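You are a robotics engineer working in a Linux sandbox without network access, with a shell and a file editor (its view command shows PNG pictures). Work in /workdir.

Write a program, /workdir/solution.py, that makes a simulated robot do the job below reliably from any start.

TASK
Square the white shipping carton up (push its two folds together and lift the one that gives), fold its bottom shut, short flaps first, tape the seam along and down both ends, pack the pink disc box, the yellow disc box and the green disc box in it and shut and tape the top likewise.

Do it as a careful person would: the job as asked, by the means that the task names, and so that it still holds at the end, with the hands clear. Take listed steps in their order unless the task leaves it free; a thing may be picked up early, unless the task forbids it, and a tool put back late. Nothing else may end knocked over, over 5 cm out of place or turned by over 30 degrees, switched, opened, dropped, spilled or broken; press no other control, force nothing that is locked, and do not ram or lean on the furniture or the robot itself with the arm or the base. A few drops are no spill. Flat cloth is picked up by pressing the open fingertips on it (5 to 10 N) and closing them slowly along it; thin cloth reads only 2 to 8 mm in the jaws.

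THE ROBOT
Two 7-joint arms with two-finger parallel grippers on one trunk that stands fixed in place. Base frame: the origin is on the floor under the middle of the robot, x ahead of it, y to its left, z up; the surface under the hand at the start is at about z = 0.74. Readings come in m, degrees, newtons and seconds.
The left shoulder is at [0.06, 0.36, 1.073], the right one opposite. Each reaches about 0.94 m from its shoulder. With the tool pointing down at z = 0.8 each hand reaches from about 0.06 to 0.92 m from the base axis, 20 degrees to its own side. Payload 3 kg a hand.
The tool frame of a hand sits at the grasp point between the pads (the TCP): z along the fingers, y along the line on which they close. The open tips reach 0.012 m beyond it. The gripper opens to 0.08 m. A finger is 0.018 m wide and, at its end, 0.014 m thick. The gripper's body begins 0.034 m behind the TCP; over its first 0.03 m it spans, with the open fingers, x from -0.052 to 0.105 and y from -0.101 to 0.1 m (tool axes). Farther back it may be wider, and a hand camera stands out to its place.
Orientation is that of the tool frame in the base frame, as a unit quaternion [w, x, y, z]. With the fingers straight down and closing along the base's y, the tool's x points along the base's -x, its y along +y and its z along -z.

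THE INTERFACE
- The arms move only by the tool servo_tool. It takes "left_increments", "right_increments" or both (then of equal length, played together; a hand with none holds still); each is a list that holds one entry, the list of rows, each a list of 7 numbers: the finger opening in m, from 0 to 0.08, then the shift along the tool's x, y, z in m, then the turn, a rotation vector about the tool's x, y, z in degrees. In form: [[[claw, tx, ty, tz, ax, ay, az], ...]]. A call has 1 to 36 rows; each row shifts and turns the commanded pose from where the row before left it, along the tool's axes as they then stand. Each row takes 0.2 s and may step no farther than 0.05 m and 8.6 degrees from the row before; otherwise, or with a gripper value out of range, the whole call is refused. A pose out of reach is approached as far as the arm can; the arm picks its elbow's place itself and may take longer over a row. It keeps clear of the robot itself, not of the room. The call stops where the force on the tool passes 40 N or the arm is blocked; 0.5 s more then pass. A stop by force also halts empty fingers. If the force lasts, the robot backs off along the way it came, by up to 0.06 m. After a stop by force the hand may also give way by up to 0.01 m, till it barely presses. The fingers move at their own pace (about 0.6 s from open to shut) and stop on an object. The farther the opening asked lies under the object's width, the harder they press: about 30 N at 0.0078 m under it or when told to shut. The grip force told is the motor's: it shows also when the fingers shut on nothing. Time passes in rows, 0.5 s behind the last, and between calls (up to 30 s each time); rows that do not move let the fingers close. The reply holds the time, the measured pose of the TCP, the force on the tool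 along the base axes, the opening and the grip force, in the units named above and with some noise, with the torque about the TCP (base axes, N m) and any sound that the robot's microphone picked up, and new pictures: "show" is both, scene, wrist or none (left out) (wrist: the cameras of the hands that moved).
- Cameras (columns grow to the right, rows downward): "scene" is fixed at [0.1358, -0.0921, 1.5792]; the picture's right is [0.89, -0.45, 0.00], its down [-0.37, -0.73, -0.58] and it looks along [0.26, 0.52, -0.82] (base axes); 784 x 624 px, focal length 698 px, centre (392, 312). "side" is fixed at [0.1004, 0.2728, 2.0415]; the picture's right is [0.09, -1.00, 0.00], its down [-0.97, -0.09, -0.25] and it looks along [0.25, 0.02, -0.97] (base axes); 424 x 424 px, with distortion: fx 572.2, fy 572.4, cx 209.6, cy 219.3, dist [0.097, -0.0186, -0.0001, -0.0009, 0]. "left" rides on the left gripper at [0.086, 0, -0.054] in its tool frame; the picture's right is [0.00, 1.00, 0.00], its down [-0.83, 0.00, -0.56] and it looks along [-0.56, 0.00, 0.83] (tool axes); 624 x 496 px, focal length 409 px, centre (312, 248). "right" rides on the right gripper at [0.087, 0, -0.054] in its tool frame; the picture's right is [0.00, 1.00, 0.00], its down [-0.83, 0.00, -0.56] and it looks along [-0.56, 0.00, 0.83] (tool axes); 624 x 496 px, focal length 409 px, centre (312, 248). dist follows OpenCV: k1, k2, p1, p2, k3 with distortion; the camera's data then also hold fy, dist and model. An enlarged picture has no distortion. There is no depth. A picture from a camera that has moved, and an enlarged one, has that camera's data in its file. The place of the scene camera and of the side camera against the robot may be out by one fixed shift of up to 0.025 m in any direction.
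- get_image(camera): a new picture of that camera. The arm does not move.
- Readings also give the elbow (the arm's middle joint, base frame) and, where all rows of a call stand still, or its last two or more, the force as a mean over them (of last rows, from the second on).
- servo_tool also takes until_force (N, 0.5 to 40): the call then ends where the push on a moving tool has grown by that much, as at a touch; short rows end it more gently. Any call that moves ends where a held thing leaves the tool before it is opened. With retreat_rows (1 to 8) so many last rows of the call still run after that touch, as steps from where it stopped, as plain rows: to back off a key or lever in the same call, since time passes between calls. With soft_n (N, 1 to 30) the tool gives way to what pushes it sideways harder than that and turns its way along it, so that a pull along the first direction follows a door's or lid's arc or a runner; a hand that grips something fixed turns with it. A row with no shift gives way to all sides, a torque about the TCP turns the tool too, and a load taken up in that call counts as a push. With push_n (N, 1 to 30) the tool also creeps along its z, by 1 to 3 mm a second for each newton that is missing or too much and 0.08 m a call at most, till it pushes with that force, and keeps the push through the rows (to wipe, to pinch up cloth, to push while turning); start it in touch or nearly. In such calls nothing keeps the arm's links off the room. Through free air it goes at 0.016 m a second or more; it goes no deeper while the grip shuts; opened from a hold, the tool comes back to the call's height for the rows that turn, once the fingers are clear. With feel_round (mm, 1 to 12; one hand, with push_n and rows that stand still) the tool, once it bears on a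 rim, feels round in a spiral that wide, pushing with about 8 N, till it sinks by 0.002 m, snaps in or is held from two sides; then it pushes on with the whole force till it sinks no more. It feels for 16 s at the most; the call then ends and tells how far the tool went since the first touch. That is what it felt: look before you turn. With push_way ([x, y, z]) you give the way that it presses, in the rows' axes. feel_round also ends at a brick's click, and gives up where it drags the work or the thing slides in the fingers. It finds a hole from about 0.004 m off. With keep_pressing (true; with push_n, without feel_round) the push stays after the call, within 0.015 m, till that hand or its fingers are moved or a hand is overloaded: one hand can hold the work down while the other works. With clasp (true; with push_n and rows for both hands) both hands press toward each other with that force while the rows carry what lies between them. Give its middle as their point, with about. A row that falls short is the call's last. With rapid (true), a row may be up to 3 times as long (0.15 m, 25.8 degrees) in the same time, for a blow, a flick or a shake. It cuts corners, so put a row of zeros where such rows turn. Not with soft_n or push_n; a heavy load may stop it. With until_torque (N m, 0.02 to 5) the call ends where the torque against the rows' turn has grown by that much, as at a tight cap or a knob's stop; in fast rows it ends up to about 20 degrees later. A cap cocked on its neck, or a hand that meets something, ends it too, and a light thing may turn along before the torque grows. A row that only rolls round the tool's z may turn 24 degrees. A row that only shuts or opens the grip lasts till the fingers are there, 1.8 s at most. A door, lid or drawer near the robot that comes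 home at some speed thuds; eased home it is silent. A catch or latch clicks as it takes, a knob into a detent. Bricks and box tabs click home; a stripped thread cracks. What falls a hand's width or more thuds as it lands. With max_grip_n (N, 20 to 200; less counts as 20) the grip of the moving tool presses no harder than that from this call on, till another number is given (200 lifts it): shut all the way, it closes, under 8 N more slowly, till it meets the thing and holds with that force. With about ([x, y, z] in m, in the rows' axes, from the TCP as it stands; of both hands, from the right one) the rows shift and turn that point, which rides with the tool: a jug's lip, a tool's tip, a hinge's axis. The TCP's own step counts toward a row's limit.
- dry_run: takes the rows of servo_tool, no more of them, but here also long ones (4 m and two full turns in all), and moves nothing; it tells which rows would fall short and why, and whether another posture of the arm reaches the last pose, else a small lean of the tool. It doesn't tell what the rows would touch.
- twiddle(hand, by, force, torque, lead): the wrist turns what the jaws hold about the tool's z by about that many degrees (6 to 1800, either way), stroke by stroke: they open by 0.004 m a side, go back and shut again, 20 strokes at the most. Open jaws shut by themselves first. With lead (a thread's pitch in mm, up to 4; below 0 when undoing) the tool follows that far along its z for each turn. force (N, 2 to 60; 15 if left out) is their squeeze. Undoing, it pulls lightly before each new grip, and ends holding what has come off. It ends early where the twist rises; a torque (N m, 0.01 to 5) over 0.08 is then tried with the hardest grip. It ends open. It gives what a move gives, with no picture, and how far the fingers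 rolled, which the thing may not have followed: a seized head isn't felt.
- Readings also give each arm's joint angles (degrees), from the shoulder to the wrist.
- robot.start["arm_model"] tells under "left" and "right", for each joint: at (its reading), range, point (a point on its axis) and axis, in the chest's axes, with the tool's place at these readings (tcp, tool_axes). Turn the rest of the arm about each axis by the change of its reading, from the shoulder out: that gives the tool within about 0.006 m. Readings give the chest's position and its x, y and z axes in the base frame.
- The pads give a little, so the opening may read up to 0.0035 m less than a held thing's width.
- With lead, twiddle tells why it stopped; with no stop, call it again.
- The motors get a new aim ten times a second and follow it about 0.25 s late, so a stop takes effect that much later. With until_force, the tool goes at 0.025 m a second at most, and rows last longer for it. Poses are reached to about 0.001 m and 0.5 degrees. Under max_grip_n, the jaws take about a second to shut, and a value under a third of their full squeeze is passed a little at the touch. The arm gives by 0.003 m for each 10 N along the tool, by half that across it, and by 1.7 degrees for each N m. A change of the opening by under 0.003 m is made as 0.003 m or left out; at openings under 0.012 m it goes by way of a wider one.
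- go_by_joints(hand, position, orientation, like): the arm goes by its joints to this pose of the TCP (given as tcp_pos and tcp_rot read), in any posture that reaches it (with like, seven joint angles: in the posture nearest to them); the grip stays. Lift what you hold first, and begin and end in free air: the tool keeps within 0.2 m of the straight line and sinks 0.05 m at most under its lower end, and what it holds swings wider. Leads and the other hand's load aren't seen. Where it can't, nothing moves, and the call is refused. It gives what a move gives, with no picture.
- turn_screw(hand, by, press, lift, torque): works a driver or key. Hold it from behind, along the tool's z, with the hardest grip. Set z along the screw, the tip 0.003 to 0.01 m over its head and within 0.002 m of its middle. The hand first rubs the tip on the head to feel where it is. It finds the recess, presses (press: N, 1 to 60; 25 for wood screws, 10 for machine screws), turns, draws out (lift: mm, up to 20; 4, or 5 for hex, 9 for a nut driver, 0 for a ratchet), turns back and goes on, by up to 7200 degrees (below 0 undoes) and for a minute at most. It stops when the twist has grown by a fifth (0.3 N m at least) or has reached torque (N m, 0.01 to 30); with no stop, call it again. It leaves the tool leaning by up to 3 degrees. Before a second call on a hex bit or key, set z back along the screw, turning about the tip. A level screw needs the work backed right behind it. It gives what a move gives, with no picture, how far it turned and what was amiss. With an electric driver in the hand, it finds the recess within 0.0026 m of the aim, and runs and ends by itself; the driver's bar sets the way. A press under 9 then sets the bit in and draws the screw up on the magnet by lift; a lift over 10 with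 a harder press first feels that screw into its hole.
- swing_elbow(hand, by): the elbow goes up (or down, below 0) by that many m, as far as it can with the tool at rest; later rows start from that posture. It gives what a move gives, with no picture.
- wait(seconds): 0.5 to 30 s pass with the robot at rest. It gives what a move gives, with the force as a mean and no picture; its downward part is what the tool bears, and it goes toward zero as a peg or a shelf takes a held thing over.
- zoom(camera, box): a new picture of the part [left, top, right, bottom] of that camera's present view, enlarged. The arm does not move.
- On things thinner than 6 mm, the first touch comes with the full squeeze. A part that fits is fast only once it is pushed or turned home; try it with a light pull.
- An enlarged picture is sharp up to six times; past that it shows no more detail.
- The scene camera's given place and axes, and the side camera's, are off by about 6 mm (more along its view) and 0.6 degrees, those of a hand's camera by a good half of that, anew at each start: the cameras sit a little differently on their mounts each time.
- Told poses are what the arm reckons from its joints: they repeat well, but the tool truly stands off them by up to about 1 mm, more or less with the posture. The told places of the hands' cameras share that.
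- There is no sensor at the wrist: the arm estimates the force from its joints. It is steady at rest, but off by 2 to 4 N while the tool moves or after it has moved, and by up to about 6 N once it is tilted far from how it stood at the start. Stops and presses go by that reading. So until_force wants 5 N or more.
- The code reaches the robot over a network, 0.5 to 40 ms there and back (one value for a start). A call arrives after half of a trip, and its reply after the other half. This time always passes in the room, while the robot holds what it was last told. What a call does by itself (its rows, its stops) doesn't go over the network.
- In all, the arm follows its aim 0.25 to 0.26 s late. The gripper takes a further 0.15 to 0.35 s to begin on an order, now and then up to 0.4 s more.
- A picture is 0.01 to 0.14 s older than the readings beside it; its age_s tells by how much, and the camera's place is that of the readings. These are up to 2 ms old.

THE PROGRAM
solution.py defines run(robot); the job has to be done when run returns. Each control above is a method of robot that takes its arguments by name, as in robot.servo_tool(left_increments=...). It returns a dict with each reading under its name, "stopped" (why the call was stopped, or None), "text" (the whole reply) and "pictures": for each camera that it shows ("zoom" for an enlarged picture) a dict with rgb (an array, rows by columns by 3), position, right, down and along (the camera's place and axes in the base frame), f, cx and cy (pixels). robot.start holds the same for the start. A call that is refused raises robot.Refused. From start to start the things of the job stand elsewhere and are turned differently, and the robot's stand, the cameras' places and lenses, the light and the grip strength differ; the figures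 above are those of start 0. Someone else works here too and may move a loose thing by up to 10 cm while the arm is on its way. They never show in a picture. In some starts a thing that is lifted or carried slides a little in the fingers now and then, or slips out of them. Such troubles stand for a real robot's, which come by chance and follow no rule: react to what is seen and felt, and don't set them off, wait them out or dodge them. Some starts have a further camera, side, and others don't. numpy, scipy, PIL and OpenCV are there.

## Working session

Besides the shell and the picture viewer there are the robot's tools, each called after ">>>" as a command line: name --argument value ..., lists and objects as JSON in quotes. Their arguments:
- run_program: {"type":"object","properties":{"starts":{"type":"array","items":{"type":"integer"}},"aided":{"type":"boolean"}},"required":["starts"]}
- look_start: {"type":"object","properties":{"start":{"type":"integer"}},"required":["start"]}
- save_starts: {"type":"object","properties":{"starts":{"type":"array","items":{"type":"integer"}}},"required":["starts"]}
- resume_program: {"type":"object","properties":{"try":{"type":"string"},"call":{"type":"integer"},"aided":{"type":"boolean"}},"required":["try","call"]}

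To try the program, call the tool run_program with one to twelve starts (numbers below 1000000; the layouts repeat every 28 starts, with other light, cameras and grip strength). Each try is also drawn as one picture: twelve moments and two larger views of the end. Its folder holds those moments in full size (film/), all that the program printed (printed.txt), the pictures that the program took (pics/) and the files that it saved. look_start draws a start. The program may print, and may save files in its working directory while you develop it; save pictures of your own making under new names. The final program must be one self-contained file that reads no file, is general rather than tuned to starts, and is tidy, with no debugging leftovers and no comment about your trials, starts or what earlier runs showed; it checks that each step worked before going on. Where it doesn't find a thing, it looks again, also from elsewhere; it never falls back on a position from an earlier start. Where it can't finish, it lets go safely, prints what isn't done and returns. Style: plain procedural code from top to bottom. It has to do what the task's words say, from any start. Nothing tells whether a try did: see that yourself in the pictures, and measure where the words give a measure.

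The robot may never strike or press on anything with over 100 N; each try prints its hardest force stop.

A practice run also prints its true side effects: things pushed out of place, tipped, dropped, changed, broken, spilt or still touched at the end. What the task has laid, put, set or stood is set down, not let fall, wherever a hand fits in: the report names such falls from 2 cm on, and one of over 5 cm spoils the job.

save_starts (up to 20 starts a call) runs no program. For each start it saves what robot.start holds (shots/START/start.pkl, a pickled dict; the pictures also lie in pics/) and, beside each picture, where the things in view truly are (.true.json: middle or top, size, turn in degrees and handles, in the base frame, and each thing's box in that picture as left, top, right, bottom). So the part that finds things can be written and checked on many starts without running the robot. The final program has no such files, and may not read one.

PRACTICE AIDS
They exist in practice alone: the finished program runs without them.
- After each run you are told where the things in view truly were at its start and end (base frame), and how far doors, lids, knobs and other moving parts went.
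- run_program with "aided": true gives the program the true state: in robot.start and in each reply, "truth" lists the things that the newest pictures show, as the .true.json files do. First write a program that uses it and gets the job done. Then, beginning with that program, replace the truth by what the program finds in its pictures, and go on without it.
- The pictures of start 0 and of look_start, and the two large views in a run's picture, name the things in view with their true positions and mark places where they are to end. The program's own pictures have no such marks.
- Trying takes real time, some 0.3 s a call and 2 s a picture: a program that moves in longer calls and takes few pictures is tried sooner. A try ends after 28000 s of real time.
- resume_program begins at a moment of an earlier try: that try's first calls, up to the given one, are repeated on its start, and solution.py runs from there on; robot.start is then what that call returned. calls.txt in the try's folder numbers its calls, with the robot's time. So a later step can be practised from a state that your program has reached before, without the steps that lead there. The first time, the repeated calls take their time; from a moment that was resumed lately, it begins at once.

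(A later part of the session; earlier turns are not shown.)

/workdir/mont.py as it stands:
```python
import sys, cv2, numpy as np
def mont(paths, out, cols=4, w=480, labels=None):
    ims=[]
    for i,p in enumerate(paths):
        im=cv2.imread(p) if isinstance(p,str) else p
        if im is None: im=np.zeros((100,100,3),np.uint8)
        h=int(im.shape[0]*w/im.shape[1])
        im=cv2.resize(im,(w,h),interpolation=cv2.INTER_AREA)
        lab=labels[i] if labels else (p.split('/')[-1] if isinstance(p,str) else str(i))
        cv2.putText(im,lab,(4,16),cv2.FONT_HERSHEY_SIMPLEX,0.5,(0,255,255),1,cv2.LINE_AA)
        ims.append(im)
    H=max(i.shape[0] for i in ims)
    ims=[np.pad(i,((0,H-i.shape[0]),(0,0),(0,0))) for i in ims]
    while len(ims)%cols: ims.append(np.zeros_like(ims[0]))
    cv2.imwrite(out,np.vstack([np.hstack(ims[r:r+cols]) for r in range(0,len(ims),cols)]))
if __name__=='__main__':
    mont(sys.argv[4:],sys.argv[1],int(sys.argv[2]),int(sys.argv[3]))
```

```bash
cd /workdir; sed -n 45,70p runs/130_start146/log.txt | cut -c1-260; python3 mont.py v/a.png 3 624 runs/130_start146/pics/{165_scene,181_right,185_left,188_left,192_right,177_right}.png; cat src/room.py
```

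```text
  see stanslee 522,135,6,0,82,81,52,52 q0.62 
     flaps 0,84,81,52,52
     truth 
== 6 tape the bottom t=340 call=117 g=14 cpu=54
  see tapegun 624,-114,22 q0.85 
   reach right rank 1.6 s 15,11,6,99,-1,82,-1 -> 14,29,9,111,-5,52,3 
   reach left rank 2.0 J 8,-19,22,134,8,64,31 -> 31,8,-20,137,67,45,-126 
  again stanslee 522,135,6,0,86,82,52,52 q0.78 
  again tapegun 623,-114,22 q0.87 
     !! t=377.3 heard: thud
     !! t=377.3 stopped in row 1 (right hand): the held thing left the tool; the commanded pose is now the measured one
SNAG Trouble while trying to tape the bottom: a move was stopped: stopped in row 1 (right hand): the held thing left the tool; the commanded pose is now the measured one.
   
   <snag>
[snag] t=377.3 | L p=449,126,926 e=2,-1,6 F=-1,0,4 q=7,-2,24,146,2,36,36 | R p=589,1,1121 e=0,0,0 F=-5,0,2 g=0.0 q=-9,21,27,114,98,86,34
  see stanslee 522,134,6,0,86,80,52,52 q0.61 
     truth 
     tape [0.0, 0.0]
SNAG It has not worked to tape the bottom.
  see tapegunonitsroll 730,111,172 q0.36 
  see tapegun 848,113,115 q0.33 
  see falltapegun 739,134,78 q0.39 
  see falltapegun 774,235,224 q0.46 
SNAG Trouble while trying to tape the bottom: the tape gun is not found.
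   <snag>
[snag] t=419.9 | L p=323,413,1282 e=-1,0,0 F=0,-1,0 q=4,-54,-12,132,0,96,-59 | R p=505,-163,1096 e=1,-1,0 F=-1,1,0 q=-9,-10,31,123,8,71,18


# ---------------------------------------------------------------- room on the table

def lattice(*ranges):
    return np.stack(np.meshgrid(*ranges, indexing='ij'), -1).reshape(-1, len(ranges))


def outline(half_x, half_y, *heights):
    points = lattice(*(np.linspace(-half, half, 2 + int(half / 0.008)) for half in (half_x, half_y)), heights)
    return points[(np.abs(points[:, 0]) == half_x) | (np.abs(points[:, 1]) == half_y)]


def slab(half_x, half_y, height):
    return lattice(*(np.linspace(-half, half, 2 + int(half / 0.012)) for half in (half_x, half_y)), [height])


HAND_BODY = np.vstack([outline(0.021, 0.102, -0.034, -0.09), lattice([-0.052], [-0.022, 0.022], [-0.045, -0.08]),
                       lattice([0.075, 0.111], [-0.019, 0.019], [-0.05, -0.085]),
                       [0.055 * heading(a) - back * Z for a in range(0, 360, 45) for back in (0.15, 0.22, 0.29)]])
HELD_BOX = lattice((-0.04, 0.04), (-0.038, 0.038), (0, 0.05))
GUN_RIM = [HUB[:2] + 0.0545 * heading(a)[:2] for a in range(0, 360, 20)] + [(0.153, -0.05), (0.14, -0.063), (-0.153, -0.018)]
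GUN_BODY = (np.array([(x, y, z) for x, y in GUN_RIM for z in (0, 0.058)]) - GRIP[0]) @ GRIP[1]
GUN_OUTLINE = outline(0.153, 0.055, 0.03)
# Blocks that hold each thing: middle and half sizes in its own axes, and how far it leans back.
BULK = {name: [((half[2] - 0.004) * Z, half, 0)] for name, half in BOXES.items()}
BULK['tape gun'] = [((0.0375, 0.0095, 0), (0.051, 0.051, 0.058), 0), ((-0.087, -0.018, 0), (0.067, 0.012, 0.046), 0),
                    ((0.115, -0.035, 0), (0.04, 0.028, 0.058), 0)]
BULK['fallen tape gun'] = [(middle * MIRROR, half, lean) for middle, half, lean in BULK['tape gun']]
BULK['leaflet'] = [((0.0445, 0, -0.0227), (0.05, 0.21, 0.297), 27)]
BULK['wall'] = [((0, 1.012, 0), (2, 1, 2), 0)]
BULK['flat carton'] = [((0, 0, 0), (0.12, 0.17, 0.012), 0)]
BULK['standing sleeve'] = [((0, 0, 0), (LENGTH, WIDTH, 0.215), 0)]
BULK['standing carton'] = [((0, 0, 0), (LENGTH, WIDTH, 0.17), 0)]
SPREAD_FLAPS = (0, 0, 0.125), (LENGTH, WIDTH + 0.062, 0.018), 0


def hand_points(*poses, holding=np.zeros((0, 3))):
    points = []
    for place, axes, opening in poses:
        fingers = [(x, y * (opening / 2 + thick), z) for x in (-0.009, 0.009) for y in (-1, 1)
                   for thick, z in ((0, 0.012), (0.014, 0.012), (0.02, -0.012), (0.025, -0.034))]
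        points.append(place + np.vstack([fingers, HAND_BODY, holding]) @ axes.T)
    return np.vstack(points)


def gap_to(points, name, pose):
    """How near the points (the last axis but one) come to a thing at this pose; below 0 if they reach into it."""
    gaps = []
    for middle, half, lean in BULK[name] + [SPREAD_FLAPS] * int(min(pose[6:], default=0) < -20):
        beyond = np.abs((points - placed(np.array(middle), pose)) @ (rot(Z, pose[2]) @ rot(Y, lean))) - half
        gaps.append((np.linalg.norm(np.maximum(beyond, 0), axis=-1) + np.minimum(beyond.max(-1), 0)).min(-1))
    return np.min(gaps, 0)


def room(points, names):
    return np.min([np.ones(points.shape[:-2])] + [gap_to(points, name, S['at'][name]) for name in names], 0)


def spread_over(points, poses):
    """Points that belong to the pose (0, 0, 0), at each of these poses."""
    turns = Rotation.from_rotvec(poses[:, 2:3] * Z, degrees=True).as_matrix()
    return points @ turns.transpose(0, 2, 1) + (poses * (1, 1, 0))[:, None]


def room_at(points, poses, names):
    return np.concatenate([room(spread_over(points, poses[k:k + 100]), names) for k in range(0, len(poses), 100)])


def crowding(points, poses, movable=()):
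    """Grows where the points, put at the poses, come near the things on the table. A movable box costs no more than moving it."""
    points = points[np.unique(np.round(points / 0.008), axis=0, return_index=True)[1]]
    cost = 0
    S['gaps'] = []  # dev
    for name, height in [(colour, 0.11) for colour in COLOURS] + [('tape gun', 0.11), ('leaflet', 0.3)]:
        gap = room_at(points[points[:, 2] < TABLE + height], poses, [name])
        S['gaps'].append(gap)  # dev
        cost = cost + np.minimum(5 * shortfall(gap, 0.025) + 0.5 * shortfall(gap, 0.06), 1.6 if name in movable else np.inf)
    return cost


def overhang(points, poses):
    return 8 * shortfall(((spread_over(points, poses) - S['corner']) @ S['inward']).min(1), 0.025)


def least_strain(options):
    least = 20
    for option in options:
        least = min(least, strain(*option)) if least > 0.3 else least
    return least


def cheapest(poses, costs, paths):
    """The pose at which its cost and the strain of the moves there add up to the least. Each move is a choice of (hand, path).
    A pose that strains the arms tells against those near it."""
    feared, totals = np.zeros(len(poses)), {}
    while len(totals) < (40 if min(totals.values(), default=20) < 12 else 200):
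        k = np.argmin(costs + feared)
        if k in totals:
            break
        load = 0
        for options in paths(poses[k]):
            load += least_strain(options) if load < 20 else 0
        totals[k] = costs[k] + load
        feared = np.maximum(feared, min(load, 4) * (1 - np.linalg.norm((poses - poses[k]) / (0.06, 0.06, 20), axis=1)))
        feared[k] = max(feared[k], load)
    best = min(totals, key=totals.get)
    S['dbg'] = '%.1f+%.1f n=%d gaps %s' % (costs[best], totals[best] - costs[best], len(totals), I([g[best] * 1e3 for g in S['gaps']]))  # dev
    S['dbg'] += ' ' + ','.join('%.1f' % least_strain(p) for p in paths(poses[best]))  # dev
    if totals[best] - costs[best] >= 20:
        raise Snag('there is no place on the table where the hands can do this')
    return poses[best]


def table_poses(step, turns):
    ahead, left, turn = lattice(np.arange(0.06, 0.36, step), np.arange(-0.6, -0.28, step), turns).T
    places = S['corner'] + np.outer(ahead, S['inward']) + np.outer(left, np.cross(Z, S['inward']))
    return np.column_stack([places[:, :2], turn])


def work_sweep(pose):
    """Points of all that comes near the table while the carton that stands at a pose is worked on."""
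    points = [hand_points(*taping_path(pose, packed), holding=GUN_BODY) for packed in (False, True)]
    paths = [*tipping_paths(pose, lying_place(pose), -0.025), short_flap_path(pose, True, 1, 100)[::4],
             *long_flap_paths(pose, True)]
    return np.vstack(points + [hand_points(*sum(paths, [])), placed(slab(0.15, WIDTH + 0.01, 0.04), pose)])


def flat_sweep(flat):
    paths = fold_paths(flat, OPENING + EASING, (12, 9, 0.02, 0.03))
    return np.vstack([hand_points(*sum(paths, [])), placed(slab(0.12, 0.17, 0.01), flat)])


def standing_moves(lying, place, shut):
    """The ways to stand a carton up that lies a little less handily than at this pose."""
    lying = np.r_[lying[:3] + (-0.01, 0.01, -4), lying[3:]]
    return [(hand, path[:-1:3] + path[-1:]) for hand, path in standing_paths(lying, place, shut)]


def choose_work_place(movable):
    """Where the carton is to stand: on the table, with room for the hands and the gun, and within easy reach."""
    poses = table_poses(0.018, np.arange(-30, 31, 6))
    costs = 60 * ((poses[:, :2] - 0.52 * heading(13 - if_far(13))[:2]) ** 2).sum(1) + ((poses[:, 2] - 2 + if_far(20)) / 25) ** 2
    costs += crowding(work_sweep(np.zeros(3)), poses, movable) + overhang(outline(0.08, 0.06, 0), poses)
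    costs += np.minimum(overhang(outline(LENGTH, WIDTH, 0), poses), 3 - if_far(2))

    def paths(pose):
        near, far = pose + (-0.012, 0, -3), pose + (0.005, 0, 5)
        (keeping, second, _), holding = long_flap_paths(near, True), holding_path(far, False)
        tipping = tipping_outline(near, lying_place(pose))
        folding = short_flap_path(far, False, 1, 105)
        moves = [('right', taping_path(near, True)), ('right', taping_path(far, True)), ('right', tipping[1]),
                 ('left', tipping[0]), ('left', holding_path(near, True)), ('left', holding),
                 ('left', spreading_paths(far)[0][:1]), (S['lead'], keeping + second[::9]), (S['lead'], folding[::12])]
        return [[option] for option in moves] + [standing_moves(opened(lying_place(pose)), pose, True)]
    return cheapest(poses, costs, paths)


def opened(pose, skew=0, short=0, long=0):
    return np.r_[pose[:3], skew, short, short, long, long]


def lying_pose(flat):
    """Where the carton that is squared up from this flat pose comes to lie."""
    return opened(np.r_[placed(0.048 * Y, flat)[:2], flat[2]], 16)


def folding_outline(hand, flat):
    return fold_paths(flat, OPENING + EASING, (30, 30, 1, 1))[HANDS.index(hand)]


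def choose_flat_place(flat, place, movable):
    """Where the flat carton is to lie, so that the hands get at its folds and can take it on to the work place."""
    poses = np.vstack([flat, table_poses(0.015, np.arange(-35, 26, 5))])
    costs = crowding(flat_sweep(np.zeros(3)), poses, movable) + overhang(outline(0.05, 0.15, 0), poses)
    costs += 40 * ((poses[:, :2] - place[:2]) ** 2).sum(1) + (wrap(poses[:, 2] - place[2]) / 28) ** 2
    costs += (wrap(poses[:, 2] - flat[2]) / 90) ** 2
    costs[0] -= 1

    def paths(pose):
        folding = [[(hand, folding_outline(hand, pose + (0.008, -0.008 * SIDE[hand], -2 * SIDE[hand])))] for hand in HANDS]
        return [standing_moves(lying_pose(pose), place, False)] + folding
    return cheapest(poses, costs, paths)


def drag_route(start, goal):
    """The flat carton's poses on its way, by the place where it has the most room to turn."""
    turn, vias = wrap(goal[2] - start[2]), (start[:2] + goal[:2]) / 2 + lattice(*[np.arange(-0.15, 0.16, 0.025)] * 2)
    routes = np.array([[start, (*via, start[2] + first * turn), (*via, start[2] + second * turn), (*goal[:2], start[2] + turn)]
                       for via in vias for first, second in ((0.5, 0.5), (0, 0.5), (0.5, 1), (0, 1))])
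    poses = np.hstack([routes[:, :-1] + share * np.diff(routes, axis=1) for share in (0.25, 0.5, 0.75, 1)]).reshape(-1, 3)
    costs = crowding(placed(outline(0.12, 0.17, 0.01), np.zeros(3)), poses) + overhang(outline(0.04, 0.04, 0), poses)
    costs = costs.reshape(len(routes), -1)
    lengths = np.linalg.norm(np.diff(routes[..., :2], axis=1), axis=2).sum(1)
    return list(routes[np.argmin(costs.max(1) + costs.mean(1) + 8 * lengths)])


def dragging_sweep(start, goal):
    poses = np.array(smooth(drag_route(start, goal), (0.02, 0.02, 8))[1:])
    return np.vstack(spread_over(placed(outline(0.11, 0.16, 0.01), np.zeros(3)), poses))


def other_things(name):
    return [other for other in S['at'] if other in BULK and other != name]


def beyond_reach(poses):
    """How much farther off they are than the lead hand reaches when it points straight down."""
    return np.maximum(np.linalg.norm(to_shoulder(S['lead'], poses), axis=-1) - 0.775, 0)


def way_down(grasp):
    """Points of the hand on its way down to a box."""
    return hand_points(grasp, backed(grasp, PEEK / 2), *(raised(backed(grasp, PEEK), by) for by in (0, 0.025, 0.05, 0.08)))


def way_up(grasp):
    return hand_points(raised(grasp, 0.1), raised(grasp, 0.17), holding=HELD_BOX)


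def wanted_grasps(name, box):
    """The grasps by which a standing box is packed or a lying one is stood up."""
    grasp, ways = (box_grasp, (0, 180)) if name in COLOURS else (edge_grasp, (0, 90, 180, 270))
    return [grasp(box + way * Z) for way in ways]


def easy_grasps(name, box):
    return [grasp for grasp in wanted_grasps(name, box)
            if room(np.vstack([way_down(grasp), way_up(grasp)]), other_things(name)) > 0.012
            and len(postures(S['lead'], grasp)) and strain(S['lead'], [backed(grasp, PEEK), grasp]) < 12]


def sliding_holds(name, others):
    """The holds by which a box can be slid and that the hand has room for among other things, the squarest first.
    Each comes after the pose that the box takes in it, as jaws that shut askew turn it."""
    box, leans = S['at'][name], np.arange(-45, 46, 15)
    if name in COLOURS:
        holds = [((abs(askew) + abs(lean)) / 15 + (off != 0.012) / 2, box + askew * Z, box_grasp(box + way * Z, askew, off, lean))
                 for way, askew, off, lean in lattice((0, 180), (0, -15, 15, -30, 30, -44, 44), (-0.012, 0, 0.012), leans)]
        holds += [(2.5 + abs(lean) / 15, box, box_grasp(box, across, 0, lean))
                  for across, lean in lattice((90, 270), np.arange(-60, 61, 15))]
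    else:
        holds = [(abs(lean) / 15 + 50 * abs(off), box, top_press(box, askew, lean, off))
                 for askew, lean, off in lattice(np.arange(0, 360, 15), (0, 25, -25, 40, -38), (0, -0.02, 0.02))]
    holds = [(cost + 3 * shortfall(gap, 0.02), at, hold) for cost, at, hold in holds
             for gap in [room(way_down(hold), others)] if gap > 0.008]
    return ((at, hold) for _, at, hold in sorted(holds, key=lambda entry: entry[0])
            if strain(S['lead'], [backed(hold, PEEK), hold]) < 12)


def hand_room(hold, poses, others):
    """The room for the lead hand at a hold that is put at each of these poses; none where the arm is cramped or stretched."""
    wrists = np.linalg.norm(to_shoulder(S['lead'], spread_over(backed(hold, 0.25)[0][None], poses)[:, 0]), axis=1)
    points = np.vstack([hand_points(hold, backed(hold, PEEK)), way_up(hold)])
    return np.min([room_at(points, poses, others), (wrists - 0.26) / 2, (0.55 - 0.28 * hold[1][2, 2] - wrists) / 2], 0)


def grasp_room(name, poses, others):
    """The room for the best of the wanted grasps, if a box were at each of these poses."""
    return np.max([hand_room(grasp, poses, others) for grasp in wanted_grasps(name, 0 * Z)], 0)


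def free_places(name, box, hold, kept_clear):
    """Where a box that is held so can be slid to, out of the way of the points. Those at which it is easy to grasp come first."""
    half, others = BOXES[name], other_things(name)
    poses = box + lattice(*[np.arange(-0.16, 0.17, 0.02)] * 2, np.arange(-75, 76, 15))
    body = placed(outline(half[0], half[1] + 0.005, 0.01, half[2], 2 * half[2]), np.zeros(3))
    clear = cKDTree(kept_clear).query(spread_over(body, poses), distance_upper_bound=0.04)[0].min(1)
    new = (clear > 0.012) & ~np.isclose(poses, S['at'][name]).all(1)
    poses, clear = poses[new], clear[new]
    if not len(poses):
        return
    hand = (hand_points(hold) - placed(0 * Z, box)) @ rot(Z, box[2]) + TABLE * Z
    costs = 6 * np.linalg.norm(poses[:, :2] - box[:2], axis=1) + np.abs(poses[:, 2] - box[2]) / 90 + overhang(body, poses)
    costs += 4 * shortfall(clear, 0.04) + 2 * shortfall(room_at(body, poses, others), 0.035)
    costs += 3 * (beyond_reach(poses) > 0) + 30 * beyond_reach(poses) + 4 * shortfall(grasp_room(name, poses, others), 0.03)
    order, awkward = [k for k in np.argsort(costs)[:300] if costs[k] < 14 and gap_to(kept_clear, name, poses[k]) > 0.018], []
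    for k in order:
        gaps = room_at(np.vstack([body, hand]), box + np.linspace(0, 1, 8)[:, None] * (poses[k] - box), others)
        if gaps.min() > min(gaps[0], 0.008) - 0.003:
            if costs[k] < costs[order[0]] + 1.5 and len(awkward) < 30 and easy_grasps(name, poses[k]):
                yield poses[k]
            elif not same_place(poses[k], box, 0.03, 20):
                awkward.append(poses[k])
    yield from awkward


def sliding_paths(name, kept_clear):
    """Some ways to slide a box out of the way of the points, each after the pose at which it ends."""
    holds = itertools.islice(sliding_holds(name, other_things(name)), 8)
    ways = ((goal, [backed(hold, PEEK), hold, carried_along(hold, box, goal)]) for box, hold in holds
            for goal in itertools.islice(free_places(name, box, hold, kept_clear), 0, 7, 6))
    ways = list(itertools.islice((way for way in ways if strain(S['lead'], way[1]) < 12), 10))
    return [way for way in ways if easy_grasps(name, way[0])] or ways


def is_cramped(path):
    """The right wrist would come too near its own shoulder."""
    return min(np.linalg.norm(to_shoulder('right', backed(pose, 0.25)[0])) for pose in path) < 0.34


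def returning_paths(name, gun):
    """The ways for the right hand to take the gun from this pose back to its place or, if it has to be turned over, near it."""
    place, grasp, others = S['gun place'], gun_grasp(gun), other_things(name)
    paths = [[grasp, above('right', grasp), carried_along(above('right', grasp), gun, place)], [grasp, above('right', grasp)]]
    if 'fallen' in name:
        places = [np.r_[placed(by * X, place)[:2], place[2]] for by in (0, 0.04, 0.08)]
        paths = [turning_path(gun, at, side) for at in places for side in (1, -1)
                 if room(placed(GUN_OUTLINE, at), others) > -0.02]
    return [path for path in paths if room(hand_points(gun_peek(name, gun, path[0]), *path), others) > 0.008
            and not is_cramped(path) and strain('right', path) < 10]


def handier_place(name):
    """A pose near its own place that the gun can be dragged to, and from which it can be taken."""
    gun, place = S['at'][name], S['gun place']
    poses = np.r_[place[:2], gun[2]] + lattice(*[np.arange(-0.12, 0.13, 0.03)] * 2, np.arange(-90, 91, 30))
    body = placed(GUN_OUTLINE, np.zeros(3))
    costs = 12 * np.linalg.norm(poses[:, :2] - place[:2], axis=1) + np.abs(poses[:, 2] - gun[2]) / 45
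    costs += sum(3 * shortfall(room_at(body, gun + share * (poses - gun), other_things(name)), 0.03) for share in (0.3, 0.6, 1))
    costs += overhang(outline(0.09, 0.05, 0), poses)
    for pose in poses[np.argsort(costs)[:120]]:
        if all(returning_paths(name, pose + off * X) for off in (-0.015, 0.015)):
            return pose
    raise Snag('the tape gun lies where it cannot be taken')


def dragging_paths(name, goal):
    """The ways for the right hand to drag the gun to a goal, those with the most room and the least lean first."""
    gun, found = S['at'][name], []
    for askew, lean, off in lattice(np.arange(0, 360, 15), (0, 25, -25, 40), (0, -0.028, 0.028)):
        press = gun_press(name, gun, askew, lean, off)
        path = [press, carried_along(press, gun, goal)]
        gap = room(hand_points(*path, *(raised(pose, by) for pose in path for by in (0.05, 0.1))), other_things(name))
        if gap > 0.008 and (askew % 45 == 0 or gap < 0.03):
            found.append((abs(lean) / 25 + 40 * abs(off) + 3 * shortfall(gap, 0.03), path))
    return [path for _, path in sorted(found, key=lambda entry: entry[0])][:24]


def toppling_paths(name):
    """The ways to take the gun that stands on an edge to its place, turned as it should be or less, and tilt it over there."""
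    gun, place, paths = S['at'][name], S['gun place'], []
    for share, lean in lattice((0, 0.35, 0.7, 1), (0, 20)):
        grasp, there = roll_grasp(name, gun, 90, lean), place + share * wrap(gun[2] - place[2]) * Z
        down = [raised(roll_grasp(name, there, tilt, lean), 0.002) for tilt in (90, 72, 53)]
        paths.append([grasp[:2] + (0.08,), above('right', grasp), above('right', down[0])] + down)
    return [path for path in paths if room(hand_points(*path), other_things(name)) > 0.005 and not is_cramped(path)]


def upright_places(name):
    """Some poses at which the hand has room to stand a lying box up, and then to take it from above."""
    box, others, hold = S['at'][name], other_things(name), upright_hold(0 * Z)[:2] + (0.08,)
    poses = box + lattice(*[np.arange(-0.28, 0.29, 0.04)] * 2, np.arange(0, 360, 20))
    costs = 3 * np.linalg.norm(poses[:, :2] - box[:2], axis=1) + overhang(outline(0.06, 0.06, 0), poses)
    costs += 6 * shortfall(hand_room(hold, poses, others), 0.03) + 4 * shortfall(grasp_room(COLOURS[0], poses, others), 0.04)
    ways = ((pose, upright_hold(pose)[:2] + (0.08,)) for pose in poses[np.argsort(costs)[:150:3]])
    free = (pose for pose, hold in ways if room(np.vstack([hand_points(hold, holding=HELD_BOX), way_up(hold)]), others) > 0.012
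            and strain(S['lead'], [hold, backed(hold, PEEK)]) < 12)
    return list(itertools.islice(free, 6))
```

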